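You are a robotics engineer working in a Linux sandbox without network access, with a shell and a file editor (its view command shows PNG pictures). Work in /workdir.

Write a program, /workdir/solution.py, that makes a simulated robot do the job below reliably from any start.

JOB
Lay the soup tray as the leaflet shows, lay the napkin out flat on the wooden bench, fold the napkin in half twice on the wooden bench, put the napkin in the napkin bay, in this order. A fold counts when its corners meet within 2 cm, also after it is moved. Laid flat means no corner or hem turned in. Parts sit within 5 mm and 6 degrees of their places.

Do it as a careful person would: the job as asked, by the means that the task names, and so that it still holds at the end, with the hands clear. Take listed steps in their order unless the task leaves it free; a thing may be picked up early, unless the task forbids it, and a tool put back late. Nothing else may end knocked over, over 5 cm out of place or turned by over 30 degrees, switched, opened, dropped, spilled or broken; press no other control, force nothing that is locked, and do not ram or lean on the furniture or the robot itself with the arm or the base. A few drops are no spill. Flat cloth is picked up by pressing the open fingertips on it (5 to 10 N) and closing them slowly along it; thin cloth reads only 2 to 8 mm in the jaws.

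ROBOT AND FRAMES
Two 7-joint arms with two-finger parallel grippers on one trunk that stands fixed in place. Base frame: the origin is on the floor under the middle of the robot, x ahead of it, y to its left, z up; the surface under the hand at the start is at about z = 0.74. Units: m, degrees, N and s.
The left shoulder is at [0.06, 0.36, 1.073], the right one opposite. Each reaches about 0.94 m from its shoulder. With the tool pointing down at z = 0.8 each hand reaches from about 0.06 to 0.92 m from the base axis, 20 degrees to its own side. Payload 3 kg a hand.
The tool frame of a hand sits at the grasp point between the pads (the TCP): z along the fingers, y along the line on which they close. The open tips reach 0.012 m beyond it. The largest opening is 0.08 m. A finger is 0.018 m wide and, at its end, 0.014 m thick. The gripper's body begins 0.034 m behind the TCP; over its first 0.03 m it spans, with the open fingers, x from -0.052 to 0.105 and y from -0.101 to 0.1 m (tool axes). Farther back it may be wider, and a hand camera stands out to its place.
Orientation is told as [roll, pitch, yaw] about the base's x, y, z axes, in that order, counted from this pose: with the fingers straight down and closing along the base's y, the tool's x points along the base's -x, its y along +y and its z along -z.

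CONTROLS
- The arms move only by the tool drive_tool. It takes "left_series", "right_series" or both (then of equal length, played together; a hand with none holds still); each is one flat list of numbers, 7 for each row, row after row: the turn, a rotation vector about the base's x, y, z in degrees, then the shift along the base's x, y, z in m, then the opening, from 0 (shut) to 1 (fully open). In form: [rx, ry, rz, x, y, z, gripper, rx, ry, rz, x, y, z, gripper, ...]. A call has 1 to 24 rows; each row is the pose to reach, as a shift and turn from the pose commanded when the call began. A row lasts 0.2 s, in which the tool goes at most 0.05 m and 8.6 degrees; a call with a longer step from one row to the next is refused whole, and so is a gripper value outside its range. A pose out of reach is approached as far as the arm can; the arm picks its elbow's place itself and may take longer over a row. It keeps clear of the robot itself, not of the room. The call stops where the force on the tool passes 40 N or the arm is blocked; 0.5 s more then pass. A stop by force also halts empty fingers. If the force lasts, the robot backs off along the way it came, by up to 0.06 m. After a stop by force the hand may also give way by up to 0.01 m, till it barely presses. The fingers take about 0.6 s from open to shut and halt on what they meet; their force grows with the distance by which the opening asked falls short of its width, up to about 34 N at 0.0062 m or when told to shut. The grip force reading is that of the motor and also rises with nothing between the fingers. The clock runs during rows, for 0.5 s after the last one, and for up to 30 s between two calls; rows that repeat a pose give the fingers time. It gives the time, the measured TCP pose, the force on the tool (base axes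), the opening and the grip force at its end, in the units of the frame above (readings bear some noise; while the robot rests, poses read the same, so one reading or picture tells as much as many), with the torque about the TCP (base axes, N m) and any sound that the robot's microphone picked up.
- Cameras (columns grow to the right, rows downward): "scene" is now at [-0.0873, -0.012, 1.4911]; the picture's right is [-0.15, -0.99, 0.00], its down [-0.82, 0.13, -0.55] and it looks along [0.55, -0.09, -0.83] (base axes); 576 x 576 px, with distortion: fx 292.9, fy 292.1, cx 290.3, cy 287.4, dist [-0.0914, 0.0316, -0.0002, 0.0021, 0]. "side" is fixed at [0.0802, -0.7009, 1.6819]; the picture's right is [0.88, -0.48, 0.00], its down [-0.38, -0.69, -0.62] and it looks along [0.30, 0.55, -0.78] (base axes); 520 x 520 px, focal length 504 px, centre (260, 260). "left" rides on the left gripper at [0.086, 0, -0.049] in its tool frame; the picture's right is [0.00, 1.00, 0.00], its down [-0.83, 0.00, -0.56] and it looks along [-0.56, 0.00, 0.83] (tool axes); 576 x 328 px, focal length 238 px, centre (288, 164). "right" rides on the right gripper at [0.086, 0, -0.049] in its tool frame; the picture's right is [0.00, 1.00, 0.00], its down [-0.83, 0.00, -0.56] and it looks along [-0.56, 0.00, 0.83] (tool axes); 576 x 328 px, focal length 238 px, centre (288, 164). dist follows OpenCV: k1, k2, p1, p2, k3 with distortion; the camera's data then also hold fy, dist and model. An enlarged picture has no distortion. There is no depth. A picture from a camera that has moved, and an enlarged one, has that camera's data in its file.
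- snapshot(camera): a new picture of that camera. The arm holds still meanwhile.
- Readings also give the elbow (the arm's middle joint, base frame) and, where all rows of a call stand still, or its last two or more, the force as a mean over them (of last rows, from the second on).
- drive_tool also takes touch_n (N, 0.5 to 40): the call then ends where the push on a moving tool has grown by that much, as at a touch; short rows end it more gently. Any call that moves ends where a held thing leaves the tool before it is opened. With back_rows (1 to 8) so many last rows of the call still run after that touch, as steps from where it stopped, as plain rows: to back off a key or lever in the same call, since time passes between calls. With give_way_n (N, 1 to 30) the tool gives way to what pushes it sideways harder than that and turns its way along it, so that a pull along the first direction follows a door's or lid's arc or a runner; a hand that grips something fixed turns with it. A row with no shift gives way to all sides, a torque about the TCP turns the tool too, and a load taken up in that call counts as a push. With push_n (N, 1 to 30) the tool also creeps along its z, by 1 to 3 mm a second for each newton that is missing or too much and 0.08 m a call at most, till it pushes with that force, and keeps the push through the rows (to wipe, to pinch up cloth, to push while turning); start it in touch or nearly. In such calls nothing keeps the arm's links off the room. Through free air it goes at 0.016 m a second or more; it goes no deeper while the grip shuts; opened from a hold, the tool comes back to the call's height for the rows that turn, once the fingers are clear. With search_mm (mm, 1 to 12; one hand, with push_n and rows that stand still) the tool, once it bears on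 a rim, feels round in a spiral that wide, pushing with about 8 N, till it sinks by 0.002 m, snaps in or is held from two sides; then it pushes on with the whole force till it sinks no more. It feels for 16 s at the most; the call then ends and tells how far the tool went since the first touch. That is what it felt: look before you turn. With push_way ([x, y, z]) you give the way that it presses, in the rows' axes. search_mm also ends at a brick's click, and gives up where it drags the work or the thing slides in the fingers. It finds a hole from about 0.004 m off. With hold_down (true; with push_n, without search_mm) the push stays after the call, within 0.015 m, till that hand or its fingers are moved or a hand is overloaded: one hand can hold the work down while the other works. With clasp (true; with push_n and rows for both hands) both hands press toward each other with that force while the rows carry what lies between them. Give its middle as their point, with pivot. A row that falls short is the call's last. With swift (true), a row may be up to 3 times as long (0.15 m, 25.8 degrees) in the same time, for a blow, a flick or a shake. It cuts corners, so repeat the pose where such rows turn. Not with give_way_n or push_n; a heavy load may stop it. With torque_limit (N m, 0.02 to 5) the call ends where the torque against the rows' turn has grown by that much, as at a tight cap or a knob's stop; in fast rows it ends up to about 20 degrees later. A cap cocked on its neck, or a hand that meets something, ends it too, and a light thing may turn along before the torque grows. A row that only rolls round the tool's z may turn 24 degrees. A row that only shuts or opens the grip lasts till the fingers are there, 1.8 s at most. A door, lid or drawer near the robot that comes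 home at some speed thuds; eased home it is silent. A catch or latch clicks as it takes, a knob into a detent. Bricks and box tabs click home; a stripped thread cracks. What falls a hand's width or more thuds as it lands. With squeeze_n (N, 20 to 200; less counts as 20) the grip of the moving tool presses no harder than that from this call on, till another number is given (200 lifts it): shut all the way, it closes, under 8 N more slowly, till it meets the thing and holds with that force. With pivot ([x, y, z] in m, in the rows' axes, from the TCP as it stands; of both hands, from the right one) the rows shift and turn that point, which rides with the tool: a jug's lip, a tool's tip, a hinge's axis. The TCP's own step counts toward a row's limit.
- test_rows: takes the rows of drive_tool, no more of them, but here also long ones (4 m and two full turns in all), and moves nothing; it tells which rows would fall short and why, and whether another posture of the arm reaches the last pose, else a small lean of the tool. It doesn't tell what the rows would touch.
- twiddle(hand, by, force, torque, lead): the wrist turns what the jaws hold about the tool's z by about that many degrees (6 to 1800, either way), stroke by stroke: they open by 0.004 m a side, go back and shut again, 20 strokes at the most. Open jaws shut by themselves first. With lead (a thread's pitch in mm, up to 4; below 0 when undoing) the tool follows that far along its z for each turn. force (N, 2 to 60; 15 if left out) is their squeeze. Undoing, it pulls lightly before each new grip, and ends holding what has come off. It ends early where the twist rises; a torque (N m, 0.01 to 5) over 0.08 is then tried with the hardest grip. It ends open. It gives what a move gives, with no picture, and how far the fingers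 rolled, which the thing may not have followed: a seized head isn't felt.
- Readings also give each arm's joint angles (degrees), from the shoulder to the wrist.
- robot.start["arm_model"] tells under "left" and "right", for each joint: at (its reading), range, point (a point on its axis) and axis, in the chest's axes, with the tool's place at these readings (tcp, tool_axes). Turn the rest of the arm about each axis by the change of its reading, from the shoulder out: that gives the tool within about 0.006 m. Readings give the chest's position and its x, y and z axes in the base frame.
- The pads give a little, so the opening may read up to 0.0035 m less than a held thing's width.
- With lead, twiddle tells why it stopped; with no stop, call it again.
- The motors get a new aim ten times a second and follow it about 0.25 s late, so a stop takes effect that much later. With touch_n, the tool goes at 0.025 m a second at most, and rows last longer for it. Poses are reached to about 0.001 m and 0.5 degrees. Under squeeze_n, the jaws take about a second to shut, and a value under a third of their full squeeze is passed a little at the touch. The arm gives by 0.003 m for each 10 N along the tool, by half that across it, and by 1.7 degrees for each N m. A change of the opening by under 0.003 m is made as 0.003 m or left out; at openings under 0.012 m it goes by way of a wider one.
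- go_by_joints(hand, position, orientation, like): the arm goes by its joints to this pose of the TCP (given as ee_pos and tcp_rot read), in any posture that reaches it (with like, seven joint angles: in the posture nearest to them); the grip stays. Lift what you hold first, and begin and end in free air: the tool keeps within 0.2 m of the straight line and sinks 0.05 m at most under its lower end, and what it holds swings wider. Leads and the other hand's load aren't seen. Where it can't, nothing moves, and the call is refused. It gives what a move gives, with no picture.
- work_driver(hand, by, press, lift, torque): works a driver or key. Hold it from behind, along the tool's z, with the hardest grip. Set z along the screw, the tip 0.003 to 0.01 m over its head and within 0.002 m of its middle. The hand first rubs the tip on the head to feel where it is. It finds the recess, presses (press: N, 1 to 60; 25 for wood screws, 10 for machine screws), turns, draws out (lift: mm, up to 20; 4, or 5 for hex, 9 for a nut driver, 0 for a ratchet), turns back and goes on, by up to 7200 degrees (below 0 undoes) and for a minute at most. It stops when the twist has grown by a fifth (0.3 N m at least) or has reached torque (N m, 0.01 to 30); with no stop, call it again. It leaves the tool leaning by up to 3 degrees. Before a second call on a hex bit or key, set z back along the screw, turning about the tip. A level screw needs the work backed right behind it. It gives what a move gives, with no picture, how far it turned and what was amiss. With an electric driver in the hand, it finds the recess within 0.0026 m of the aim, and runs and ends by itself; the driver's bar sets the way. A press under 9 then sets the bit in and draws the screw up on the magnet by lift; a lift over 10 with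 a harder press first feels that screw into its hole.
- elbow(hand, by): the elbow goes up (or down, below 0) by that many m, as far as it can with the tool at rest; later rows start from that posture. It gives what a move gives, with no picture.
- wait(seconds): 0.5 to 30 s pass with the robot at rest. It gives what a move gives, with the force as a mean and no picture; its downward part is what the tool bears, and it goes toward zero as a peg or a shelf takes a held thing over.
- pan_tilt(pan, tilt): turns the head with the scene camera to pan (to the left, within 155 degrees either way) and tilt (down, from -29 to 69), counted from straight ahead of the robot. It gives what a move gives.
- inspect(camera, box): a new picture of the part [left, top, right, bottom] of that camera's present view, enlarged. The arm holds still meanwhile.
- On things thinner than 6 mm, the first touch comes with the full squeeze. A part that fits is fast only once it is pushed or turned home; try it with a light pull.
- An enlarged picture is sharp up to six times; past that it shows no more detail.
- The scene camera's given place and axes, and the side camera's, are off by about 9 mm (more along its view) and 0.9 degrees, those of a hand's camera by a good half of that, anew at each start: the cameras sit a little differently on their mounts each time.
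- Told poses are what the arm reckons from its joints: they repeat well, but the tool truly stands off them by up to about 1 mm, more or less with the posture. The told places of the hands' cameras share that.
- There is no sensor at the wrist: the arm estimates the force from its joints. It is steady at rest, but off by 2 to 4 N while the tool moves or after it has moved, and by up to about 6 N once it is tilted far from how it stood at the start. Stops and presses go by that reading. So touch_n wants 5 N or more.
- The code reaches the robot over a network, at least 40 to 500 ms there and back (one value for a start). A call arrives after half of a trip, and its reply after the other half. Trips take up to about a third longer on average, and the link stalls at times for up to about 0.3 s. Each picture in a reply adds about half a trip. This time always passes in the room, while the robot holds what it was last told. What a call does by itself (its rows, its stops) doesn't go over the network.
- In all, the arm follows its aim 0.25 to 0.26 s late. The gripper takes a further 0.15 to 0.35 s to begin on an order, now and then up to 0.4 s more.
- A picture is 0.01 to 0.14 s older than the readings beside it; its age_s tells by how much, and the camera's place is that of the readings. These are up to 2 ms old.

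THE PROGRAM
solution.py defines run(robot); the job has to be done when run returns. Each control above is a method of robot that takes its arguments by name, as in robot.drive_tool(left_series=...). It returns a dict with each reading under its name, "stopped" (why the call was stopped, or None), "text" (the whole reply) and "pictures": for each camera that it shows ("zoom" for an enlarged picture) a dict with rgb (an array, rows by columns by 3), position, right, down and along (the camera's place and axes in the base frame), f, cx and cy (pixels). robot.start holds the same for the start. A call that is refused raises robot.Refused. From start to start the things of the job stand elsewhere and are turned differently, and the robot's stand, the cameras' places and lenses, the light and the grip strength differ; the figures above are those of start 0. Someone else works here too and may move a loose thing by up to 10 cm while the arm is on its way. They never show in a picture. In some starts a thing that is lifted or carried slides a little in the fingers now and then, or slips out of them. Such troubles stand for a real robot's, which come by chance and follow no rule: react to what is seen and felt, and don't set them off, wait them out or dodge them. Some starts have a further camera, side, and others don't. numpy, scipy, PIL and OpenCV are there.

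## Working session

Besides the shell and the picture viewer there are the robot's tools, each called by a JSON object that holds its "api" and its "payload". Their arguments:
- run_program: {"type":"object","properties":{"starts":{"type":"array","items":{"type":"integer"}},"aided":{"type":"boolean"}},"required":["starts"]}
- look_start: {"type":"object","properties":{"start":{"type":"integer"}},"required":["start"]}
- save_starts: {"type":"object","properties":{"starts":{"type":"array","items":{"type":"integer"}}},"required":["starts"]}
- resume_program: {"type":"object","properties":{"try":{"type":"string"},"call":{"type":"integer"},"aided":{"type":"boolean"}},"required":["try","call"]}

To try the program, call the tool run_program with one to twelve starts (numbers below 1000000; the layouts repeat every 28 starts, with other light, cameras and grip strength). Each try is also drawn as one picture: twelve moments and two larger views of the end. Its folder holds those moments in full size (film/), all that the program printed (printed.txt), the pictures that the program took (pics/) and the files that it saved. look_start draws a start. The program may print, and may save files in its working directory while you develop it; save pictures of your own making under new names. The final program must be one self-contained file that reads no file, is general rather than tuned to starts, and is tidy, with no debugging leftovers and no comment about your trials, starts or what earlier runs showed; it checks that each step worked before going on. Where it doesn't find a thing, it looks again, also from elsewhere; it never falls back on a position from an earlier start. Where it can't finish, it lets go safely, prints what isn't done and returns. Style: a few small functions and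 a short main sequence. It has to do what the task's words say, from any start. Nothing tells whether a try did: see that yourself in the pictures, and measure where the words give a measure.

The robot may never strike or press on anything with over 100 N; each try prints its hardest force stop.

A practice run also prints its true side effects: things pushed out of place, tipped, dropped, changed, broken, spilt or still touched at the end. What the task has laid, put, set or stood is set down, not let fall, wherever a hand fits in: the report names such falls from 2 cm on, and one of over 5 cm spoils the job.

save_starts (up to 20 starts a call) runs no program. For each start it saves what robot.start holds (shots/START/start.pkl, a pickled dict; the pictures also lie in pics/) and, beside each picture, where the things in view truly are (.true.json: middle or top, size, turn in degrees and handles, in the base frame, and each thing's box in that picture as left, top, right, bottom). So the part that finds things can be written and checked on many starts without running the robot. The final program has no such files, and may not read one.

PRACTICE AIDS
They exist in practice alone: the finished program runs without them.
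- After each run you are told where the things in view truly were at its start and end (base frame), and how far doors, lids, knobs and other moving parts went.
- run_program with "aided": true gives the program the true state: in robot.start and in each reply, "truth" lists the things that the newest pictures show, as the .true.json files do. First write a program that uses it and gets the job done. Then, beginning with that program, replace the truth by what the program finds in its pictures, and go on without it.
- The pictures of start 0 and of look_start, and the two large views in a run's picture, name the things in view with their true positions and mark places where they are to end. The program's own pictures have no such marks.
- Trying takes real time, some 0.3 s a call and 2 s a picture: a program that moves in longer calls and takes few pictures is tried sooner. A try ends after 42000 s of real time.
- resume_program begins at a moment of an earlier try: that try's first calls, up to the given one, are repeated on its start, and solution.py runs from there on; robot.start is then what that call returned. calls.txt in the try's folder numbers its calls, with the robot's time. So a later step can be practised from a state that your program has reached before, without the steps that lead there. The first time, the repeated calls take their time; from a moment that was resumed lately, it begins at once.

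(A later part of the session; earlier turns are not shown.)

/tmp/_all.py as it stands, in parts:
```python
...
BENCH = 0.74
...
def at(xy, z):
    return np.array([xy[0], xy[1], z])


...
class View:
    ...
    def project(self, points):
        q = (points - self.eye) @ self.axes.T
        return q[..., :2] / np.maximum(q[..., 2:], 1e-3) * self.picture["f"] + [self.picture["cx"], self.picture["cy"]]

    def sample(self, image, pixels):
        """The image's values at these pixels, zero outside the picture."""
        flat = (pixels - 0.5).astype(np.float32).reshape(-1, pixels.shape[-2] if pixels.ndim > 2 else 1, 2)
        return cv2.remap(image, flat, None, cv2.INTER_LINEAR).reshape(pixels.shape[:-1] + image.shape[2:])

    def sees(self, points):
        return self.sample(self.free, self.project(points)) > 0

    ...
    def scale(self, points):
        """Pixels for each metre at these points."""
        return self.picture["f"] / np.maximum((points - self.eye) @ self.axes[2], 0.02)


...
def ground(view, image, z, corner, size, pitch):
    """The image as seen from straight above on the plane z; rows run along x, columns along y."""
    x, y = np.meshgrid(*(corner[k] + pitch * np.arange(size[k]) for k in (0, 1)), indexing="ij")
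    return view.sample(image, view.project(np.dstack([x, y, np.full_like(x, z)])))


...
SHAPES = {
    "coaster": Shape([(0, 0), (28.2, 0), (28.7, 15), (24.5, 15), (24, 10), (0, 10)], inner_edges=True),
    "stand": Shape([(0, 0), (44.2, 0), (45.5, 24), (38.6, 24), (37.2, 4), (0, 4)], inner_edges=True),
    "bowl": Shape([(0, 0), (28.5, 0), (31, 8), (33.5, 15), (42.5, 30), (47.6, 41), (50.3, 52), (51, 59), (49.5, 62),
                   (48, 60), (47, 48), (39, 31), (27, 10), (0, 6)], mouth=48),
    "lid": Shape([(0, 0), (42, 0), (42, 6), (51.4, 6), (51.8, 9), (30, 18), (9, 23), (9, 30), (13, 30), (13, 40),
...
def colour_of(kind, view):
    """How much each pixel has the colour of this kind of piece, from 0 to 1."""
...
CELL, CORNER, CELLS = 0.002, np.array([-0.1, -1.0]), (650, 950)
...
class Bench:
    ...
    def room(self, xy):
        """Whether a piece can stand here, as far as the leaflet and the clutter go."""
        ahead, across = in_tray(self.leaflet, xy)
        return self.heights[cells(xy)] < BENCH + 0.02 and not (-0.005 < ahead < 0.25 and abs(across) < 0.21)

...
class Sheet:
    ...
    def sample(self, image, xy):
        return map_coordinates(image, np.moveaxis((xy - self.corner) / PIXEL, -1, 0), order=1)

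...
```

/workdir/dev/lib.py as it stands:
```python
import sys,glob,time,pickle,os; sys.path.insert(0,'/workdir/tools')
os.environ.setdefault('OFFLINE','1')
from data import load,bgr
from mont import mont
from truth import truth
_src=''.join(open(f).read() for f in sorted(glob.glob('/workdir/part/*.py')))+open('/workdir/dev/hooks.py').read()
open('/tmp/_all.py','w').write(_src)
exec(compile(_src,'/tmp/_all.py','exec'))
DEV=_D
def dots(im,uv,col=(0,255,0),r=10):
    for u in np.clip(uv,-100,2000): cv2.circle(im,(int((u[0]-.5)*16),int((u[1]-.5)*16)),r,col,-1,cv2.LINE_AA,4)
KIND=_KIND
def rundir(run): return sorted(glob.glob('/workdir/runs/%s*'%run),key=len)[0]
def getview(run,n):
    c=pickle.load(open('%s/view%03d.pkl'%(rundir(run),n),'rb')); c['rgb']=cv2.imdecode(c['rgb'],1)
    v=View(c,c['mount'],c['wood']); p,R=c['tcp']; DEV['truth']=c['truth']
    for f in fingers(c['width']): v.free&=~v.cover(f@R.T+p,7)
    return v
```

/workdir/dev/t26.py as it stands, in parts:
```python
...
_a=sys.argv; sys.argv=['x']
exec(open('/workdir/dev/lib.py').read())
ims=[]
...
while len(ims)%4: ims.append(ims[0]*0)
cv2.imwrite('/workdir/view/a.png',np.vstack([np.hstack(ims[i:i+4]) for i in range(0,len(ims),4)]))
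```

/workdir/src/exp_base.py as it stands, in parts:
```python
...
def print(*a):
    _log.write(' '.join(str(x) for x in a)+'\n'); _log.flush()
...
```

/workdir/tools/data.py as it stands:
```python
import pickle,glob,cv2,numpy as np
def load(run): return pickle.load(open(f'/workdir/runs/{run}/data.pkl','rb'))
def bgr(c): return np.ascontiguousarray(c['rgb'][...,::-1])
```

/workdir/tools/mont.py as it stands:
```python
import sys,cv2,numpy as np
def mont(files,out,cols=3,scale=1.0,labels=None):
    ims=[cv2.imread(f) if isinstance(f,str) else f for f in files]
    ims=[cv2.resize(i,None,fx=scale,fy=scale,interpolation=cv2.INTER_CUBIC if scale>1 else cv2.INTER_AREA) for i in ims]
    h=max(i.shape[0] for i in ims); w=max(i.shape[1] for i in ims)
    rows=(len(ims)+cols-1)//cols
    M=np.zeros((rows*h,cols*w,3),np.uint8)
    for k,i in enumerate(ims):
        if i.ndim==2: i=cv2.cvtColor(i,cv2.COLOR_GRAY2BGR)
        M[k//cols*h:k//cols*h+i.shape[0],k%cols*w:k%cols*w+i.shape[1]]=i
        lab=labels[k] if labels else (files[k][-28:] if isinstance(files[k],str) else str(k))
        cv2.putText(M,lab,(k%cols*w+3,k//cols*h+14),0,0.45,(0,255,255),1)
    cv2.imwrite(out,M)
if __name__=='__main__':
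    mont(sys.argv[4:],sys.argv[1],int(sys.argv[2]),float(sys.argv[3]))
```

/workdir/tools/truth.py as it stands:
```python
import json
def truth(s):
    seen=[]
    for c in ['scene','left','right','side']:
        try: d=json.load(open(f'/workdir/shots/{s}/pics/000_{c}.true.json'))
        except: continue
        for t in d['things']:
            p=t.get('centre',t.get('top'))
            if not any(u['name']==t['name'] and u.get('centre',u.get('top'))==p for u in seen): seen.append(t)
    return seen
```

```bash
cd /workdir && for s in 4 6 17 9 14; do echo "== $s"; grep -vE "^  (go|view)" runs/081_start$s/log.txt | grep -E "lid" | cut -c1-190 | tail -n 7; done; echo == 10; tail -n 22 runs/081_start10/log.txt | cut -c1-220
```

```text
== 4
  candidate lid [0.1972 -0.338 0.7868] tilt 31.9 m 0.19 c 0.60  true err [-128.8 -170 -40.2] tilt 0
  candidate lid [0.1888 -0.3191 0.7705] tilt 17.1 m 0.16 c 0.58  true err [-137.2 -151.1 -56.5] tilt 0
   upright lid 0.7232 6.808 0.2379
   upright lid 0.8414 22.59 0.1764
  candidate lid [0.1611 0.438 0.7668] tilt 6.8 m 0.24 c 0.63  true err [-164.9 606 -60.2] tilt 0
  candidate lid [0.1826 0.3825 0.7689] tilt 22.6 m 0.18 c 0.67  true err [-143.4 550.5 -58.1] tilt 0
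  candidate lid [0.1991 0.1867 0.7521] tilt 46.8 m 0.12 c 0.48  true err [-126.9 354.7 -74.9] tilt 0
== 6
  candidate lid [0.1937 -0.3592 0.771] tilt 0.0 m 0.16 c 0.36  true err [-166.3 -192.2 -56] tilt 0
   upright lid 0.6479 7.916 0.2501
   upright lid 0.6181 28.04 0.179
   upright lid 0.8752 6.302 0.1307
  candidate lid [0.1628 0.439 0.767] tilt 7.9 m 0.25 c 0.60  true err [-197.2 606 -60] tilt 0
  candidate lid [0.186 0.378 0.7718] tilt 28.0 m 0.18 c 0.67  true err [-174 545 -55.2] tilt 0
  candidate lid [0.1878 0.0801 0.761] tilt 0.0 m 0.11 c 0.58  true err [-172.2 247.1 -66] tilt 0
== 17
  candidate lid [0.0442 -0.5102 0.7788] tilt 15.7 m 0.31 c 0.37  true err [-281.8 -397.2 -48.2] tilt 0
  candidate lid [0.1575 -0.4433 0.761] tilt 0.0 m 0.10 c 0.63  true err [-168.5 -330.3 -66] tilt 0
   upright lid 0.997 5.051 0.177
   upright lid 0.7348 9.404 0.1579
  candidate lid [0.1755 0.3859 0.7676] tilt 36.5 m 0.19 c 0.69  true err [-150.5 498.9 -59.4] tilt 0
  candidate lid [0.1852 0.3257 0.761] tilt 0.0 m 0.18 c 0.54  true err [-140.8 438.7 -66] tilt 0
  candidate lid [0.1812 0.0779 0.7668] tilt 9.4 m 0.16 c 0.56  true err [-144.8 190.9 -60.2] tilt 0
== 9
  again lid [0.3482 -0.2267 0.8275] tilt 0.0 m 0.74 c 0.78 (moved [1 -0.2 0]) true err [1.2 -0.7 0.5] tilt 0
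  again lid [0.3485 -0.227 0.8275] tilt 0.0 m 0.47 c 0.77 (moved [0.1 -0.2 0]) true err [1.5 -1 0.5] tilt 0
   upright lid 1.002 0.5376 0.645
  measured lid [0.3482 -0.2268 0.8275] tilt 0.0 m 0.65 c 0.80 (moved [-0.2 0.1 -0]) true err [1.2 -0.8 0.5] tilt 0
  again lid [0.3481 -0.2273 0.8275] tilt 0.0 m 0.52 c 0.78 (moved [0.1 -0.4 0]) true err [1.1 -1.3 0.5] tilt 0
   upright lid 0.9943 0.4955 0.6076
  measured lid [0.3484 -0.2266 0.8275] tilt 0.0 m 0.60 c 0.79 (moved [0.4 0.3 0]) true err [1.4 -0.6 0.5] tilt 0
== 14
  again lid [0.3931 -0.2491 0.8275] tilt 0.0 m 0.73 c 0.75 (moved [0.7 -0.5 0]) true err [0.1 -1.1 0.5] tilt 0
  again lid [0.3929 -0.2483 0.8275] tilt 0.0 m 0.47 c 0.81 (moved [0.2 0.2 0]) true err [-0.1 -0.3 0.5] tilt 0
   upright lid 1.002 0.9 0.6652
  measured lid [0.3932 -0.2486 0.8275] tilt 0.0 m 0.67 c 0.83 (moved [0.5 -0.1 0]) true err [0.2 -0.6 0.5] tilt 0
  again lid [0.3929 -0.2486 0.8275] tilt 0.0 m 0.44 c 0.81 (moved [-0.3 0.2 0]) true err [-0.1 -0.6 0.5] tilt 0
   upright lid 0.9814 0.89 0.6608
  measured lid [0.3933 -0.2485 0.8275] tilt 0.0 m 0.65 c 0.82 (moved [0.1 0.3 -0]) true err [0.3 -0.5 0.5] tilt 0
== 10
  go t=96.8 r=127   (r [0.2286 -0.3472 1.058] [0.2 9.1 89.9] err 0.6 [-1 -0.8 1.7] 0.0799 0.1)
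  view 18 right [28.8 -82.4 -10.8 173.3 -18.7 93.3 -62.5]
  go t=102.0 r=131   (r [0.2717 -0.2472 1.072] [-0.1 33.9 0.4] err 0.6 [0.3 0.2 0] 0.0799 0.1)
  view 19 right [3.6 -35.3 13.5 149.3 14.5 98.8 9.9]
  go t=105.4 r=134   (r [0.1939 -0.153 1.058] [-4.3 5.1 -70.8] err 0.5 [0.1 -1.8 -0.5] 0.0799 0)
  view 20 right [2.7 -76.3 39 163.3 42.3 94.2 83.8]
  candidate dish [0.1576 -0.4542 0.7595] tilt 82.2 m 0.36 c 0.53  true err [-329.4 125.8 -2.5] tilt 23
  candidate dish [-0.0404 -0.4534 0.7748] tilt 62.6 m 0.30 c 0.28  true err [-527.4 126.6 12.8] tilt 23
  candidate dish [-0.1119 -0.0958 0.7616] tilt 65.7 m 0.15 c 0.50  true err [-659.9 391.2 -5.4] tilt 0
  go t=112.8 r=140   (r [0.2424 -0.2533 1.138] [-3.6 3.3 68.1] err 0.7 [-0.1 -1.4 -1.3] 0.0799 0.1)
  go t=116.2 r=143   (r [0.2616 -0.2948 1.032] [-0.2 9.1 125] err 63.6 [-0.9 -0.5 -1] 0.0799 0)
  go t=117.6 r=144   (r [0.2615 -0.2946 1.032] [15.2 3.9 126.7] err 0.2 [-1.8 -1 -1.3] 0.0799 0.1)
repose right [0.2614 -0.2945 0.98] (25.4 -40.7 -2.1 167.2 -7.5 77.7 -99.9)
  go t=123.4 r=148   (r [0.2616 -0.2944 1.03] [-0.2 9.2 124.9] err 62 [-0.7 0.3 -0.4] 0.0799 0)
  go t=124.8 r=149   (r [0.2613 -0.2943 1.03] [15.4 4.1 126.7] err 0.3 [0 -0.1 -1.6] 0.0799 0.2)
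repose right [0.2614 -0.2945 0.98] (25.4 -40.8 -2 167.2 -7.6 77.7 -99.9)
  go t=130.6 r=153   (r [0.2617 -0.2941 1.03] [0.1 9 124.6] err 62 [-1.7 0.8 -0.9] 0.0799 0.1)
  go t=132.0 r=153   (r [0.2619 -0.2939 1.03] [15.7 3.9 126.4] err 0.3 [0.5 1.2 -0.4] 0.0799 0)
repose right [0.2614 -0.2945 0.98] (25.5 -40.7 -2.1 167.1 -7.7 77.7 -99.6)
  go t=139.6 r=158   (r [0.4192 -0.5593 1.02] [0 -0.3 -0.2] err 1.2 [-0.1 0.4 -0.7] 0.0799 0.1)
  go t=141.4 r=160   (l [0.4197 0.5604 1.02] [-0.2 0.1 -0.4] err 0.5 [0.8 -0.1 0.1] 0.0799 0.1)
END
```

```bash
cd /workdir && F() { grep -vE "^  go|upright" runs/081_start$1/log.txt | sed -E 's/^  view ([0-9]+) .*/v\1/' | awk '/^v[0-9]/{v=$1;next}{print v,$0}' | cut -c1-165; }; for s in 4 17; do echo "== $s"; F $s | grep -E "(again|measured) lid"; done; echo == 10; F 10 | sed -n '/leaflet/,$p' | grep -vE "repose" | awk '!/candidate/ || /dish/' | head -24;  echo == 18; F 18 | sed -n '/STEP find/,$p' | grep -vE "again .* m 0\.[5-9]|local" | tail -n +9 | head -24; echo == 6;  F 6 | sed -n '/STEP find/,$p' | grep -E "dish|lid" | grep -vE "again .* m 0\.[6-9]" | head -40
```

```text
== 4
v14   again lid [0.4433 -0.4633 0.771] tilt 0.0 m 0.99 c 0.88 (moved [-0.3 -0.7 0]) true err [0.3 -0.3 -0] tilt 0
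v22   again lid [0.4444 -0.4636 0.771] tilt 0.0 m 1.00 c 0.83 (moved [0.8 -0.9 0]) true err [1.4 -0.6 -0] tilt 0
v26   again lid [0.4439 -0.4629 0.771] tilt 0.0 m 0.99 c 0.89 (moved [0.3 -0.3 0]) true err [0.9 0.1 -0] tilt 0
v27   again lid [0.4433 -0.4627 0.771] tilt 0.0 m 1.00 c 0.93 (moved [-0.3 -0.1 0]) true err [0.3 0.3 0] tilt 0
v29   again lid [0.3271 -0.1683 0.8275] tilt 0.0 m 0.82 c 0.72 (moved [0.7 0.8 0]) true err [1.1 -0.3 0.5] tilt 0
v50   again lid [0.3268 -0.168 0.8275] tilt 0.0 m 0.58 c 0.80 (moved [0.1 -0.4 0]) true err [0.8 0 0.5] tilt 0
v53   measured lid [0.3272 -0.1682 0.8275] tilt 0.0 m 0.59 c 0.78 (moved [0.6 -0.6 0]) true err [1.2 -0.2 0.5] tilt 0
== 17
v14   again lid [0.4433 -0.4627 0.771] tilt 0.0 m 1.00 c 0.92 (moved [-0.3 -0.7 0]) true err [0.3 0.3 0] tilt 0
v18   again lid [0.4438 -0.4629 0.771] tilt 0.0 m 1.00 c 0.90 (moved [0.2 -0.8 0]) true err [0.8 0.1 0] tilt 0
v22   again lid [0.4446 -0.4625 0.771] tilt 0.0 m 0.96 c 0.89 (moved [0.9 -0.4 0]) true err [1.6 0.5 0] tilt 0
v29   again lid [0.4437 -0.4624 0.771] tilt 0.0 m 1.00 c 0.94 (moved [0.1 -0.3 0]) true err [0.7 0.6 0] tilt 0
v30   again lid [0.4438 -0.4623 0.771] tilt 0.0 m 1.00 c 0.92 (moved [0.1 -0.2 0]) true err [0.8 0.7 0] tilt 0
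v32   again lid [0.3262 -0.1127 0.8275] tilt 0.0 m 0.73 c 0.74 (moved [1.5 -0.9 0]) true err [0.2 0.3 0.5] tilt 0
v53   again lid [0.3259 -0.1131 0.8275] tilt 0.0 m 0.49 c 0.73 (moved [0 -0.9 0]) true err [-0.1 -0.1 0.5] tilt 0
v56   measured lid [0.3262 -0.1129 0.8275] tilt 0.0 m 0.51 c 0.73 (moved [0.3 -0.7 0]) true err [0.2 0.1 0.5] tilt 0
== 10
v10   leaflet [0.666 -0.082 9] [-0.0004 -0.0026 1]
v13   candidate dish [0.4876 -0.5793 0.7626] tilt 27.8 m 0.67 c 0.80  true err [0.6 0.7 0.6] tilt 23
v13   candidate dish [0.6173 -0.4042 0.7717] tilt 153.2 m 0.62 c 0.82  true err [-1.7 -1.2 8.7] tilt 25
v13   candidate dish [0.5474 -0.4873 0.767] tilt 0.0 m 0.67 c 0.60  true err [-0.6 -0.3 -0] tilt 0
v13   candidate dish [0.1983 -0.3575 0.7576] tilt 57.0 m 0.37 c 0.48  true err [-288.7 222.5 -4.4] tilt 23
v13   candidate dish [0.1914 -0.3616 0.7754] tilt 14.8 m 0.15 c 0.60  true err [-295.6 218.4 13.4] tilt 23
v16   candidate dish [0.5482 -0.4867 0.767] tilt 0.0 m 0.80 c 0.60  true err [0.2 0.3 -0] tilt 0
v16   candidate dish [0.2282 -0.247 0.7649] tilt 51.2 m 0.70 c 0.61  true err [-319.8 240 -2.1] tilt 0
v16   candidate dish [0.214 -0.3322 0.7672] tilt 51.6 m 0.35 c 0.53  true err [-334 154.8 0.2] tilt 0
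v16 STEP find the things t=86
v17   again lid [0.4437 -0.4637 0.771] tilt 0.0 m 0.95 c 0.85 (moved [0.5 -0.2 -0]) true err [0.7 -0.7 -0] tilt 0
v17   again tumbler [0.5187 -0.3591 0.786] tilt 0.0 m 0.66 c 0.88 (moved [1.4 -0 -0]) true err [0.7 -0.1 -0] tilt 0
v17   again stand [0.2878 -0.3769 0.762] tilt 0.0 m 0.65 c 0.96 (moved [0.7 -0.2 0]) true err [-1.2 -0.9 0] tilt 0
v17   again coaster [0.4337 -0.3596 0.7575] tilt 0.0 m 0.63 c 0.91 (moved [0.4 0 0]) true err [-0.3 -0.6 0.5] tilt 0
v17   again dish [0.4883 -0.58 0.7626] tilt 27.8 m 0.70 c 0.84 (moved [0.8 -0.6 -0]) true err [1.3 0 0.6] tilt 23
v17   again dish [0.6173 -0.4057 0.7717] tilt 153.2 m 0.59 c 0.76 (moved [-0 -1.5 0]) true err [-1.7 -2.7 8.7] tilt 25
v17   again dish [0.2231 -0.2492 0.7649] tilt 51.2 m 0.43 c 0.51 (moved [-5 -2.2 0]) true err [-324.9 237.8 -2.1] tilt 0
v20   candidate dish [0.1576 -0.4542 0.7595] tilt 82.2 m 0.36 c 0.53  true err [-329.4 125.8 -2.5] tilt 23
v20   candidate dish [-0.0404 -0.4534 0.7748] tilt 62.6 m 0.30 c 0.28  true err [-527.4 126.6 12.8] tilt 23
v20   candidate dish [-0.1119 -0.0958 0.7616] tilt 65.7 m 0.15 c 0.50  true err [-659.9 391.2 -5.4] tilt 0
v20 END
== 18
v21 plan stand 1.463 ([0.3559 -0.4094 0.7759] (42 41.21 [-0.1401 0.1557 0]) 0.025 [0.3296 0.0449 0.758] 0.0001146 (30 95.02 [-0.1047 0.1814 0]))
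v22 plan stand 1.436 ([0.3565 -0.4092 0.7759] (42 41.26 [-0.1401 0.1557 0]) 0.025 [0.3296 0.0449 0.758] 0.0001146 (30 95.02 [-0.1047 0.1814 0]))
v22 gripped stand 0.0047 22.7
v23 set down stand 0.0001051 [-0.0003 -0.0002 0.0001]
v28   candidate dish [0.2256 -0.3192 0.7642] tilt 61.0 m 0.70 c 0.66  true err [-236.4 267.8 7.2] tilt 0
v28   candidate dish [0.4621 -0.5871 0.757] tilt 0.0 m 0.66 c 0.72  true err [0.1 -0.1 -0] tilt 0
v28   candidate dish [0.1885 -0.464 0.7658] tilt 68.5 m 0.32 c 0.56  true err [-273.5 123 8.8] tilt 0
v28 plan bowl 1.013 ([0.3329 -0.5816 0.8064] (-65.54 3.528 [0.1659 0.076 0]) 0.025 [0.3312 0.0447 0.7815] 0.0001146 (108 106.5 [0.027 -0.083 0]))
v29 plan bowl 1.013 ([0.3339 -0.5825 0.8064] (-65.54 3.529 [0.1658 0.076 0]) 0.025 [0.3312 0.0447 0.7815] 0.0001146 (108 106.5 [0.027 -0.083 0]))
v29 gripped bowl 0.0047 23.4
v30 set down bowl 0.001286 [-0.0005 0 0.0013]
v35   candidate dish [0.5542 -0.4641 0.767] tilt 0.0 m 0.73 c 0.66  true err [0.2 -0.1 -0] tilt 0
v35   candidate dish [0.4624 -0.5872 0.7569] tilt 0.0 m 0.67 c 0.75  true err [0.4 -0.2 -0.1] tilt 0
v35   candidate dish [0.618 -0.2017 0.7604] tilt 73.5 m 0.43 c 0.52  true err [-11 228.3 3.4] tilt 0
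v35   candidate dish [0.225 -0.4295 0.7626] tilt 56.4 m 0.25 c 0.45  true err [-237 157.5 5.6] tilt 0
v35 plan lid 0.002116 ([0.4436 -0.4633 0.791] (30 29.93 [-0 0 0]) 0.044 [0.3294 0.046 0.8275] 0.0001146 (102 101.4 [-0 0 0]))
v36 plan lid 0.001953 ([0.444 -0.4629 0.791] (30 29.99 [0 -0 0]) 0.044 [0.3294 0.046 0.8275] 0.0001146 (102 101.4 [-0 0 0]))
v36 gripped lid 0.0257 22.7
v37 set down lid -0.0002285 [0.0008 0.0006 -0.0002]
v39 plan dish 0.01406 ([0.629 -0.4302 0.773] (36 37.97 [-0 0.0001 0]) 0.069 [0.5542 -0.1314 0.763] 0.0001146 (72 69.82 [-0 0 0]))
v40 plan dish 0.0143 ([0.6298 -0.4296 0.773] (36 38.03 [0 0.0001 0]) 0.069 [0.5542 -0.1314 0.763] 0.0001146 (72 69.82 [-0 0 0]))
v40 gripped dish 0.0504 23
v41 set down dish 0.0001863 [0.0002 0.0003 0.0002]
v46   candidate dish [0.554 -0.4642 0.767] tilt 0.0 m 0.81 c 0.46  true err [0 -0.2 -0] tilt 0
== 6
v14   again dish [0.2242 -0.1806 0.7643] tilt 55.5 m 0.51 c 0.61 (moved [-4.1 0.1 0]) true err [-338.8 232.4 -2.7] tilt 0
v14   again dish [0.2259 -0.2463 0.7667] tilt 60.0 m 0.53 c 0.57 (moved [-4.5 -0.3 0]) true err [-203.1 305.7 -0.3] tilt 0
v17   candidate dish [0.572 -0.4169 0.7588] tilt 4.3 m 0.85 c 0.87  true err [9 -3.9 -8.2] tilt 0
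v17   candidate dish [-0.1137 -0.4223 0.7625] tilt 50.8 m 0.36 c 0.50  true err [-542.7 129.7 -4.5] tilt 0
v17   candidate dish [-0.1056 -0.0391 0.7663] tilt 8.1 m 0.10 c 0.50  true err [-534.6 512.9 -0.7] tilt 0
v21   again dish [0.2284 -0.1807 0.7643] tilt 55.5 m 0.02 c 0.03 (moved [0.1 0.1 0]) true err [-334.6 232.3 -2.7] tilt 0
v24   candidate dish [-0.1154 -0.4189 0.7606] tilt 51.6 m 0.41 c 0.31  true err [-544.4 133.1 -6.4] tilt 0
v24   candidate dish [-0.1023 0.0376 0.7637] tilt 62.8 m 0.24 c 0.50  true err [-531.3 589.6 -3.3] tilt 0
v24   candidate dish [0.5645 -0.2274 0.7588] tilt 54.0 m 0.35 c 0.18  true err [1.5 185.6 -8.2] tilt 0
v27   candidate dish [0.4959 -0.093 0.7736] tilt 61.0 m 0.46 c 0.21  true err [-67.1 320 6.6] tilt 0
v27   candidate dish [0.1611 0.0466 0.7616] tilt 80.7 m 0.38 c 0.36  true err [-401.9 459.6 -5.4] tilt 0
v27   candidate dish [0.134 -0.2793 0.7649] tilt 135.3 m 0.19 c 0.59  true err [-295 272.7 -2.1] tilt 0
v30   candidate dish [0.5414 -0.5473 0.767] tilt 0.0 m 0.59 c 0.81  true err [0.4 -0.3 -0] tilt 0
v30   candidate dish [0.2281 -0.2444 0.7617] tilt 58.4 m 0.55 c 0.61  true err [-200.9 307.6 -5.3] tilt 0
v30   candidate dish [0.1942 -0.4338 0.7685] tilt 69.0 m 0.17 c 0.54  true err [-234.8 118.2 1.5] tilt 0
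v40 plan lid 0.2183 ([0.4337 -0.4543 0.791] (30 30.84 [-0.0001 0 0]) 0.044 [0.3615 -0.1663 0.8275] 0.0001146 (78 77.72 [-0 0 0]))
v41 plan lid 0.2182 ([0.4331 -0.4548 0.791] (30 30.74 [-0.0001 -0 0]) 0.044 [0.3615 -0.1663 0.8275] 0.0001146 (78 77.72 [-0 0 0]))
v41 gripped lid 0.0255 22.8
v42 set down lid -0.0001318 [0.0005 0.0006 -0.0001]
v44 plan dish 0.3657 ([0.5731 -0.4164 0.7747] (0 39.51 [-0.0291 0.0685 0]) 0.069 [0.5696 0.0289 0.763] 0.0001146 (84 82.35 [-0 0 0]))
v45   again dish [0.5699 -0.4123 0.7588] tilt 4.3 m 0.54 c 0.75 (moved [-2.1 4.6 0]) true err [6.9 0.7 -8.2] tilt 0
v45 plan dish 0.3673 ([0.571 -0.4118 0.7748] (0 39.99 [-0.0291 0.0685 0]) 0.069 [0.5696 0.0289 0.763] 0.0001146 (84 82.35 [-0 0 0]))
v45 gripped dish 0.0497 22.7
v46 set down dish -0.001782 [-0.0001 0.0005 -0.0018]
v47   again dish [0.5676 0.0319 0.763] tilt 0.0 m 0.36 c 0.64 (moved [0.8 1.2 0]) true err [1.6 4.9 -3] tilt 11
v50   measured dish [0.5673 0.0283 0.763] tilt 0.0 m 0.49 c 0.66 (moved [0.6 -2.4 -0]) true err [1.3 1.3 -3] tilt 11
v53   candidate dish [0.5699 0.027 0.7628] tilt 14.0 m 0.57 c 0.75  true err [3.9 0 -3.2] tilt 11
v53   candidate dish [0.2243 0.1235 0.7562] tilt 55.7 m 0.53 c 0.51  true err [-341.7 96.5 -9.8] tilt 11
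v53   candidate dish [0.2249 0.0645 0.758] tilt 56.6 m 0.52 c 0.51  true err [-341.1 37.5 -8] tilt 11
v54 plan dish 0.4692 ([0.5676 0.0286 0.7785] (149.9 83.1 [-0.0268 -0.0254 0]) 0.069 [0.5667 0.0307 0.763] 0.0001146 (78 80.03 [0.2049 -0.0435 0]))
v55   again dish [0.567 0.0278 0.7628] tilt 14.0 m 0.39 c 0.62 (moved [-2.9 0.8 0]) true err [1 0.8 -3.2] tilt 11
v58   candidate dish [0.5696 0.0269 0.7633] tilt 13.5 m 0.55 c 0.74  true err [3.6 -0.1 -2.7] tilt 11
v58   candidate dish [0.2272 0.1233 0.7591] tilt 55.9 m 0.54 c 0.50  true err [-338.8 96.3 -6.9] tilt 11
v58   candidate dish [0.2246 0.0623 0.757] tilt 56.2 m 0.50 c 0.51  true err [-341.4 35.3 -9] tilt 11
v59 plan dish 0.3551 ([0.5676 0.0287 0.779] (138 82.9 [-0.0175 -0.0199 0]) 0.069 [0.5667 0.0307 0.763] 0.0001146 (78 80.03 [0.2049 -0.0435 0]))
v60   again dish [0.5688 0.0271 0.7633] tilt 13.5 m 0.28 c 0.63 (moved [-0.8 0.3 0]) true err [2.8 0.1 -2.7] tilt 11
v63   candidate dish [0.5696 0.0265 0.7634] tilt 14.5 m 0.54 c 0.74  true err [3.6 -0.5 -2.6] tilt 11
v63   candidate dish [0.2252 0.0622 0.758] tilt 56.7 m 0.51 c 0.51  true err [-340.8 35.2 -8] tilt 11
v63   candidate dish [0.2251 0.1226 0.7566] tilt 53.4 m 0.46 c 0.50  true err [-340.9 95.6 -9.4] tilt 11
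v64 plan dish 0.3548 ([0.5676 0.0287 0.779] (132 83.23 [-0.0345 -0.0276 0]) 0.069 [0.5667 0.0307 0.763] 0.0001146 (78 80.03 [0.2049 -0.0435 0]))
```

```bash
cd /workdir
cat > tools/stats.py <<'E'
import re,glob,sys,numpy as np,collections
R=collections.defaultdict(list)
for f in glob.glob('/workdir/runs/0[5-9]*_start*/log.txt')+glob.glob('/workdir/runs/1*_start*/log.txt'):
    if sys.argv[1:] and not any(('/'+a) in f for a in sys.argv[1:]): continue
    for l in open(f):
        m=re.match(r'\s+(again|measured|candidate) (\w+) \[(.*?)\] tilt ([\d.]+) m ([\d.]+) c ([-\d.]+).*true err \[(.*?)\] tilt (\d+)',l)
        if m:
            p=np.array(m[3].split(),float); e=np.array(m[7].split(),float)
            if p[0]<0.25: continue
            R[m[2],m[1]].append((float(m[5]),float(m[6]),np.linalg.norm(e),abs(float(m[4])-int(m[8]))))
for k in sorted(R):
    a=np.array(R[k]); t=a[a[:,2]<5]; mid=a[(a[:,2]>=5)&(a[:,2]<20)]; f=a[a[:,2]>=20]
    q=lambda x:np.percentile(x,[0,3,10,50]).round(2).tolist() if len(x) else ''
    print('%-8s %-9s true %3d m %s c %s | off %s | false %d %s'%(*k,len(t),q(t[:,0]),q(t[:,1]),[(x[0],x[1],round(x[2])) for x in mid.tolist()][:4],len(f),[(x[0],x[1]) for x in f[np.argsort(-f[:,0]-f[:,1])[:3]].tolist()]))
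E
python tools/stats.py
```

```text
bowl     again     true  48 m [0.5, 0.52, 0.56, 0.78] c [0.83, 0.85, 0.87, 0.94] | off [] | false 0 []
bowl     candidate true  12 m [0.65, 0.66, 0.68, 0.71] c [0.89, 0.89, 0.89, 0.9] | off [] | false 3 [(0.16, 0.7), (0.16, 0.52), (0.1, 0.18)]
bowl     measured  true   5 m [0.63, 0.63, 0.64, 0.66] c [0.79, 0.8, 0.82, 0.88] | off [] | false 0 []
coaster  again     true  34 m [0.56, 0.59, 0.63, 0.78] c [0.56, 0.68, 0.72, 0.84] | off [] | false 0 []
coaster  candidate true  12 m [0.49, 0.49, 0.5, 0.57] c [0.67, 0.7, 0.77, 0.85] | off [] | false 24 [(0.3, 0.41), (0.3, 0.39), (0.3, 0.37)]
dish     again     true 240 m [0.28, 0.39, 0.56, 0.74] c [0.49, 0.62, 0.7, 0.87] | off [(0.8, 0.85, 10), (0.82, 0.93, 8), (0.54, 0.75, 11), (0.36, 0.64, 6)] | false 1 [(0.73, 0.9)]
dish     candidate true  55 m [0.46, 0.53, 0.55, 0.72] c [0.39, 0.46, 0.6, 0.82] | off [(0.85, 0.87, 13), (0.57, 0.75, 5), (0.62, 0.82, 9)] | false 25 [(0.64, 0.61), (0.58, 0.62), (0.68, 0.46)]
dish     measured  true  10 m [0.49, 0.52, 0.59, 0.65] c [0.66, 0.66, 0.67, 0.7] | off [] | false 1 [(0.11, 0.0)]
lid      again     true  79 m [0.43, 0.46, 0.57, 0.93] c [0.67, 0.7, 0.74, 0.81] | off [] | false 0 []
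lid      candidate true  12 m [0.8, 0.81, 0.84, 0.94] c [0.84, 0.84, 0.84, 0.88] | off [] | false 22 [(0.74, 0.92), (0.73, 0.93), (0.71, 0.92)]
lid      measured  true   9 m [0.51, 0.52, 0.54, 0.65] c [0.73, 0.73, 0.75, 0.79] | off [] | false 0 []
shaker   again     true  74 m [0.61, 0.67, 0.69, 0.87] c [0.13, 0.26, 0.31, 0.44] | off [] | false 0 []
shaker   candidate true  15 m [0.52, 0.54, 0.59, 0.69] c [0.22, 0.23, 0.25, 0.36] | off [(0.33, 0.2, 19), (0.58, 0.18, 13)] | false 18 [(0.34, 0.45), (0.28, 0.42), (0.29, 0.4)]
stand    again     true  47 m [0.54, 0.55, 0.59, 0.72] c [0.77, 0.79, 0.84, 0.94] | off [] | false 0 []
stand    candidate true  12 m [0.59, 0.59, 0.59, 0.68] c [0.91, 0.91, 0.91, 0.97] | off [(0.35, 0.92, 8)] | false 23 [(0.19, 0.99), (0.17, 1.0), (0.32, 0.82)]
stand    measured  true   1 m [0.74, 0.74, 0.74, 0.74] c [0.9, 0.9, 0.9, 0.9] | off [] | false 0 []
tumbler  again     true  94 m [0.58, 0.61, 0.66, 0.74] c [0.77, 0.8, 0.82, 0.89] | off [] | false 0 []
tumbler  candidate true  24 m [0.48, 0.48, 0.51, 0.6] c [0.81, 0.81, 0.81, 0.85] | off [] | false 10 [(0.31, 0.43), (0.29, 0.3), (0.34, 0.14)]
```

```bash
cd /workdir && cat > dev/crop.py <<'E'
"""crop.py KIND run:view ... : each true piece of that kind, with its colour map below"""
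import sys; _a=sys.argv; sys.argv=['x']
exec(open('/workdir/dev/lib.py').read())
kind=_a[1]; ims=[]
for t in _a[2:]:
    run,n=t.split(':'); v=getview(run,int(n))
    for T in DEV['truth']:
        if KIND.get(T['name'])==kind:
            c=np.array(T['centre']); u=v.project(c); r=v.scale(c)*SHAPES[kind].radius*1.7
            if not(0<u[0]<576 and 0<u[1]<328): continue
            M=np.array([[70/r,0,70-70/r*u[0]],[0,70/r,70-70/r*u[1]]])
            a=cv2.warpAffine(np.ascontiguousarray(v.picture['rgb'][...,::-1]),M,(140,140),flags=cv2.INTER_CUBIC); a=np.uint8(255*(a/255.)**.7)
            b=cv2.cvtColor(cv2.warpAffine(np.uint8(255*colour_of(kind,v)),M,(140,140)),cv2.COLOR_GRAY2BGR)
            cv2.putText(a,'%s t%d'%(t.split('start')[1],T['tilt']),(2,10),0,0.4,(0,255,255)); ims.append(np.vstack([a,b]))
n=12
while len(ims)%n and len(ims)>n: ims.append(np.zeros_like(ims[0]))
cv2.imwrite('/workdir/view/a.png',np.vstack([np.hstack(ims[i:i+n]) for i in range(0,len(ims),n)]))
E
R=081_start; python dev/crop.py dish ${R}6:11 ${R}6:12 ${R}6:13 ${R}6:45 ${R}10:11 ${R}10:12 ${R}10:13 ${R}18:44 ${R}18:45 ${R}18:46 ${R}6:47 ${R}6:55 ${R}6:60 ${R}6:48 ${R}6:49; grep -E "candidate dish|^  view" runs/081_start6/log.txt | sed -n '11,22p' | cut -c1-130
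```

```text
  view 11 right [8.8 -16.5 -31.4 136.8 -20.8 55.6 -100.1]
  view 12 right [10.5 10 -22.6 104.6 -3.4 99.5 -12]
  view 13 right [11 -26.8 -15.6 146.4 1.3 62.7 66.5]
  candidate dish [0.4287 -0.551 0.7669] tilt 0.0 m 0.61 c 0.85  true err [-0.3 1 -0.1] tilt 0
  candidate dish [0.2283 -0.1808 0.7643] tilt 55.5 m 0.67 c 0.69  true err [-334.7 232.2 -2.7] tilt 0
  candidate dish [0.2304 -0.246 0.7667] tilt 60.0 m 0.67 c 0.67  true err [-198.6 306 -0.3] tilt 0
  candidate dish [0.5637 -0.4138 0.767] tilt 0.0 m 0.59 c 0.78  true err [0.7 -0.8 -0] tilt 0
  candidate dish [0.5402 -0.5474 0.767] tilt 0.0 m 0.57 c 0.82  true err [-0.8 -0.4 -0] tilt 0
  view 14 right [23.2 -4.6 -17.1 134.9 -8.1 78.1 -10.1]
  view 15 right [31.6 -82.7 -13 173 -20.5 93.9 -60.1]
  view 16 right [6.8 -34.2 10.7 149.1 13.7 98.3 11.7]
  view 17 right [6.2 -74.6 36.7 164.4 41.3 90.7 86]
```

View /workdir/view/a.png

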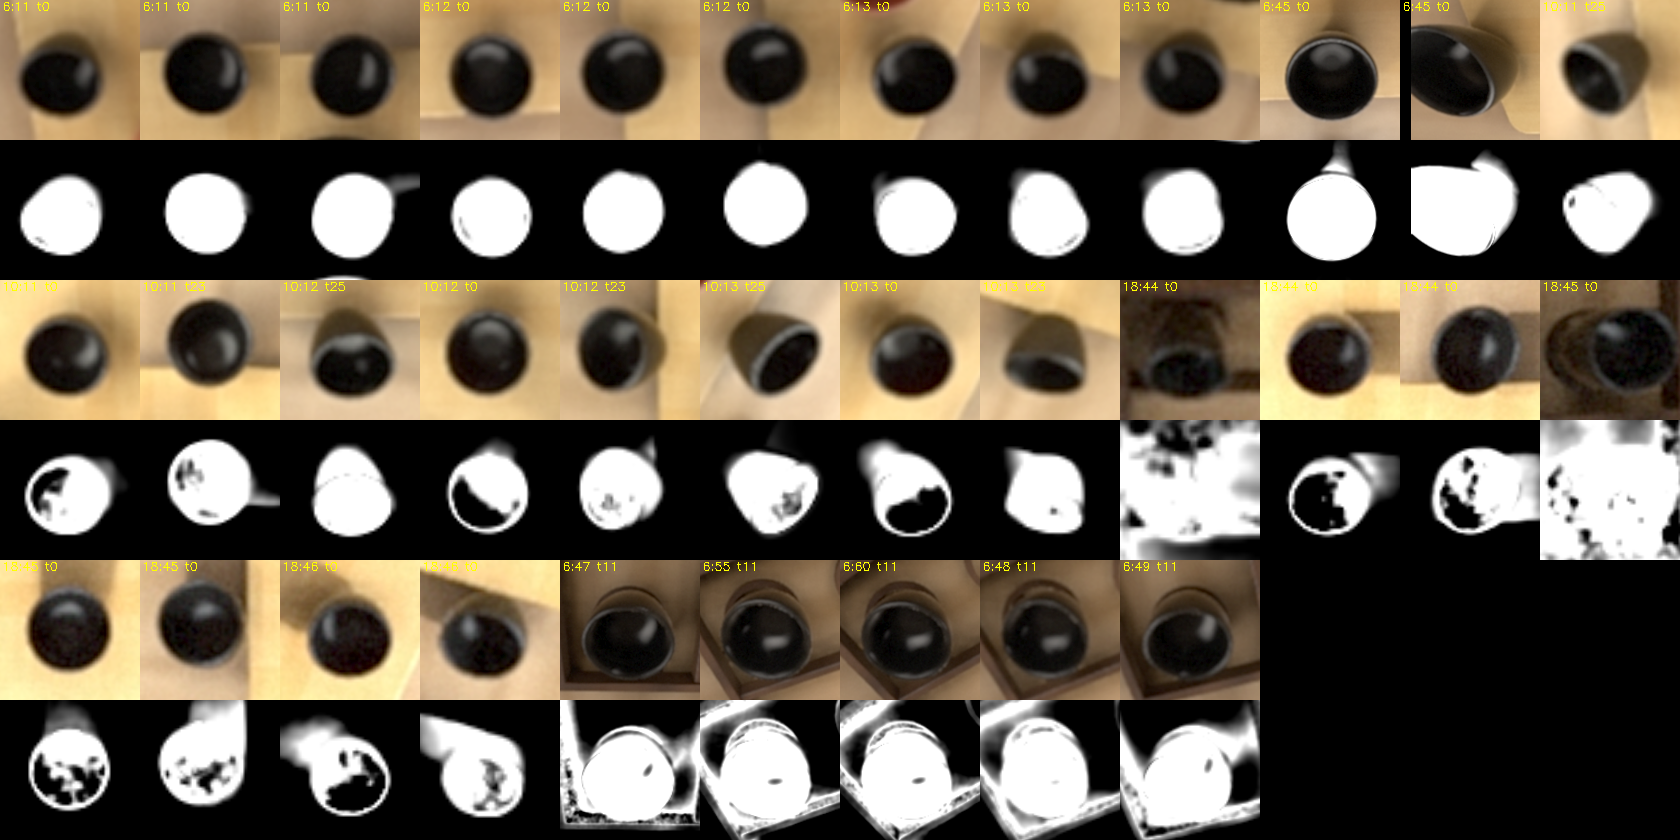

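```bash
cd /workdir && cat > tools/grips.py <<'E'
"""grips.py RUN: error of each piece at its grip and after setting down (only the large ones)"""
import re,glob,sys,numpy as np
for f in sorted(glob.glob('/workdir/runs/%s*_start*/log.txt'%sys.argv[1])):
    last=None; out=[]; n=0; S=[]
    for l in open(f):
        m=re.match(r'\s+(again|measured) (\w+) \[(.*?)\] tilt ([\d.]+) m ([\d.]+) c ([-\d.]+).*true err \[(.*?)\] tilt (\d+)',l)
        if m: last=m
        if l.startswith('gripped'):
            n+=1; e=np.array(last[7].split(),float)
            if np.linalg.norm(e)>2.5 or abs(float(last[4])-int(last[8]))>4: out.append('%s e%s t%s/%s m%s'%(last[2],e.tolist(),last[4],last[8],last[5]))
        if l.startswith('set down'):
            k,s=l.split()[2:4]
            if abs(float(s))>0.001: S.append('%s %.1f'%(k,1000*float(s)))
    print(f.split('/')[-2],n,'grips',out,'short',S)
E
python tools/grips.py 081; cat part/30_tray.py | sed -n 1,40p; grep -n "local\|tray " runs/081_start8/log.txt | grep -v "STEP" | cut -c1-120 | tail -8
```

```text
081_start10 0 grips [] short []
081_start14 10 grips [] short []
081_start16 9 grips [] short []
081_start17 9 grips [] short ['bowl 1.2']
081_start18 5 grips [] short ['bowl 1.3']
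081_start19 9 grips ['dish e[0.6, 0.9, -1.3] t29.6/25 m0.51'] short []
081_start2 10 grips ['dish e[19.7, -14.5, 0.0] t0.0/0 m0.73'] short ['dish 1.0']
081_start23 9 grips [] short []
081_start4 9 grips [] short []
081_start6 9 grips ['dish e[6.9, 0.7, -8.2] t4.3/0 m0.54'] short ['bowl 4.8', 'dish -1.8']
081_start8 9 grips [] short ['dish -1.5']
081_start9 10 grips [] short ['dish -1.8']


# ---------------------------------------------------------------- the tray

FLOOR = BENCH + 0.006
RING_HEIGHT = 0.0043
RINGS = {"dish 1": (-0.120, 0.100, 0.0213), "dish 2": (-0.045, 0.100, 0.0213), "dish 3": (0.030, 0.100, 0.0213),
         "shaker": (0.118, 0.110, 0.0183), "coaster": (0.105, 0.028, 0.0303), "stand": (0.100, -0.082, 0.0465)}
WALLS = [(-0.165, -0.15, -0.1587, 0.15, 0.016), (0.1587, -0.15, 0.165, 0.15, 0.016),
         (-0.165, -0.15, 0.165, -0.1437, 0.016), (-0.165, 0.1437, 0.165, 0.15, 0.016),
         (0.034, -0.15, 0.040, 0.055, 0.013), (-0.165, 0.049, 0.040, 0.055, 0.013)]
BAY = np.array([-0.0625, -0.0475])


def tray_edges():
    """Rows of x, y, the normal out of the dark wood, and its height, in the tray's frame."""
    rows = []
    for (x, y, radius), a in itertools.product(RINGS.values(), range(0, 360, 12)):
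        n = towards(a)
        rows += [[*([x, y] + radius * n), *-n, RING_HEIGHT], [*([x, y] + (radius + 0.0042) * n), *n, RING_HEIGHT]]
    for (x0, y0, x1, y1, height), s in itertools.product(WALLS, np.linspace(0.08, 0.92, 24)):
        x, y = x0 + s * (x1 - x0), y0 + s * (y1 - y0)
        rows += [[x0, y, -1, 0, height], [x1, y, 1, 0, height]] if x1 - x0 < y1 - y0 else \
                [[x, y0, 0, -1, height], [x, y1, 0, 1, height]]
    return np.array(rows)


TRAY_EDGES = tray_edges()


def on_tray(tray, xy):
    """A place in the tray's frame, in the base frame; tray is (x, y, yaw)."""
    return np.asarray(xy)[..., :2] @ turn(UP, tray[2])[:2, :2].T + tray[:2]


def in_tray(tray, xy):
    return (np.asarray(xy)[..., :2] - tray[:2]) @ turn(UP, tray[2])[:2, :2]


def tray_outline(tray, view, model):
181:  local [0.4779 -0.123 192.8] q 0.74  ((0.478 -0.122 0.751) -167)
210:  local [0.4772 -0.1219 192.9] q 0.78  ((0.478 -0.122 0.751) -167)
237:  local [0.4773 -0.1224 193] q 0.72  ((0.478 -0.122 0.751) -167)
262:  local [0.4776 -0.1226 192.8] q 0.68  ((0.478 -0.122 0.751) -167)
288:  local [0.4788 -0.1229 192.8] q 0.77  ((0.478 -0.122 0.751) -167)
313:  local [0.4781 -0.1227 192.9] q 0.61  ((0.478 -0.122 0.751) -167)
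324:  local [0.4773 -0.1217 193] q 0.83  ((0.478 -0.122 0.751) -167)
691:  local [0.4774 -0.1216 192.9] q 0.84  ((0.478 -0.122 0.751) -167)
```

```bash
cd /workdir && grep -H "^edges" runs/081*/log.txt | sed 's/runs\/081_start//; s/\/log.txt//' | tr '\n' ' '; cat > dev/t30.py <<'E'
import sys; sys.argv=['x']
exec(open('/workdir/dev/lib.py').read())
for s,n in ((6,12),(10,12),(18,12),(18,44),(18,45),(6,48),(2,12),(4,12),(8,12),(9,12),(14,12),(16,12),(17,12),(19,12),(23,12)):
    v=getview('081_start%d'%s,n); o=[]
    for T in DEV['truth']:
        if KIND.get(T['name']) in('dish',) and T['tilt']<5:
            c=np.array(T['centre']); P=c+[0,0,.016]+.012*SHAPES['dish'].ring; A=at(c,c[2]-.017)+.042*SHAPES['dish'].ring
            if v.sees(A).all(): o.append('in %.1f/%.1f out %.1f'%(*np.percentile(v.sample(v.light,v.project(P)),[20,80]),np.median(v.sample(v.light,v.project(A)))))
    print(s,n,o)
E
python dev/t30.py
```

```text
10:edges 0.23 0.5899 14:edges 0.28 0.541 16:edges 0.28 0.6421 17:edges 0.228 0.5911 18:edges 0.194 0.5942 19:edges 0.278 0.4925 2:edges 0.28 0.5909 23:edges 0.278 0.5409 4:edges 0.232 0.5903 6:edges 0.232 0.5918 8:edges 0.28 0.5426 9:edges 0.232 0.541 6 12 ['in -2.5/-1.4 out -0.0', 'in -2.8/-1.7 out -0.0', 'in -2.7/-1.5 out -0.2']
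10 12 ['in -2.8/-1.4 out -0.1']
18 12 ['in -3.2/-2.4 out 0.0', 'in -2.9/-1.8 out 0.0', 'in -3.0/-1.7 out -0.0']
18 44 ['in -3.1/-2.7 out -1.8', 'in -3.0/-2.3 out -0.1', 'in -2.9/-1.9 out -0.2']
18 45 ['in -3.2/-2.6 out -1.7', 'in -2.7/-1.4 out 0.0', 'in -2.9/-1.7 out -0.1']
6 48 []
2 12 ['in -2.9/-1.8 out -0.1', 'in -2.7/-1.9 out -0.0']
4 12 ['in -2.7/-1.2 out 0.1', 'in -2.6/-1.1 out 0.1', 'in -2.6/-1.6 out 0.0']
8 12 ['in -2.9/-1.8 out -0.1', 'in -2.8/-2.2 out -0.1']
9 12 ['in -2.8/-1.0 out -0.0', 'in -2.8/-1.3 out -0.0', 'in -2.8/-1.6 out -0.1']
14 12 ['in -2.8/-1.1 out -0.1', 'in -2.7/-1.0 out -0.1', 'in -2.7/-1.4 out -0.1']
16 12 ['in -2.9/-1.7 out -0.1', 'in -2.9/-1.5 out -0.0', 'in -2.7/-1.3 out -0.1']
17 12 ['in -2.6/-1.2 out -0.1', 'in -2.8/-1.3 out 0.0', 'in -2.7/-1.9 out -0.0']
19 12 ['in -3.0/-1.3 out -0.1']
23 12 ['in -2.7/-1.5 out -0.1']
```

```bash
cd /workdir && cat > dev/t31.py <<'E'
import sys,re; sys.argv=['x']
exec(open('/workdir/dev/lib.py').read())
ims=[]
for s in (18,17):
    L=open('/workdir/runs/081_start%d/log.txt'%s).read(); n=int(re.findall(r'  view (\d+)',L[:L.index('\nedges')])[-1]); ty=float(re.search(r'  tray \[\S+ (\S+)',L)[1])
    corner=np.array([0.18,ty+.26]); step=np.repeat([-1.,1.],4)
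    for k in (n-1,n):
        v=getview('081_start%d'%s,k); ims.append(v.picture['rgb'][...,::-1])
        y=ground(v,v.tint.sum(2),BENCH,corner,(170,260),CELL); p=np.median(y[:110,:130],axis=1)
        print(s,k,p[:40:2].round(2))
cv2.imwrite('/workdir/view/a.png',np.vstack([np.hstack(ims[:2]),np.hstack(ims[2:])]))
E
python dev/t31.py
```

```text
18 4 [-0.49 -0.46 -0.39 -0.24 -0.19 -0.16 -0.16 -0.16 -0.16 -0.16 -0.16 -0.15 -0.06  0.02  0.03  0.04  0.03  0.01 -0.   -0.01]
18 5 [-0.5  -0.49 -0.48 -0.47 -0.38 -0.22 -0.21 -0.18 -0.17 -0.17 -0.17 -0.16 -0.09  0.    0.03  0.04  0.03  0.01 -0.01 -0.01]
17 4 [-0.43 -0.43 -0.38 -0.24 -0.19 -0.17 -0.16 -0.16 -0.16 -0.16 -0.16 -0.15 -0.08  0.01  0.05  0.07  0.05  0.04  0.02  0.01]
17 5 [ 0.    0.   -0.15 -0.44 -0.39 -0.24 -0.2  -0.17 -0.16 -0.16 -0.15 -0.14 -0.04  0.01  0.05  0.06  0.05  0.03  0.02  0.01]
```

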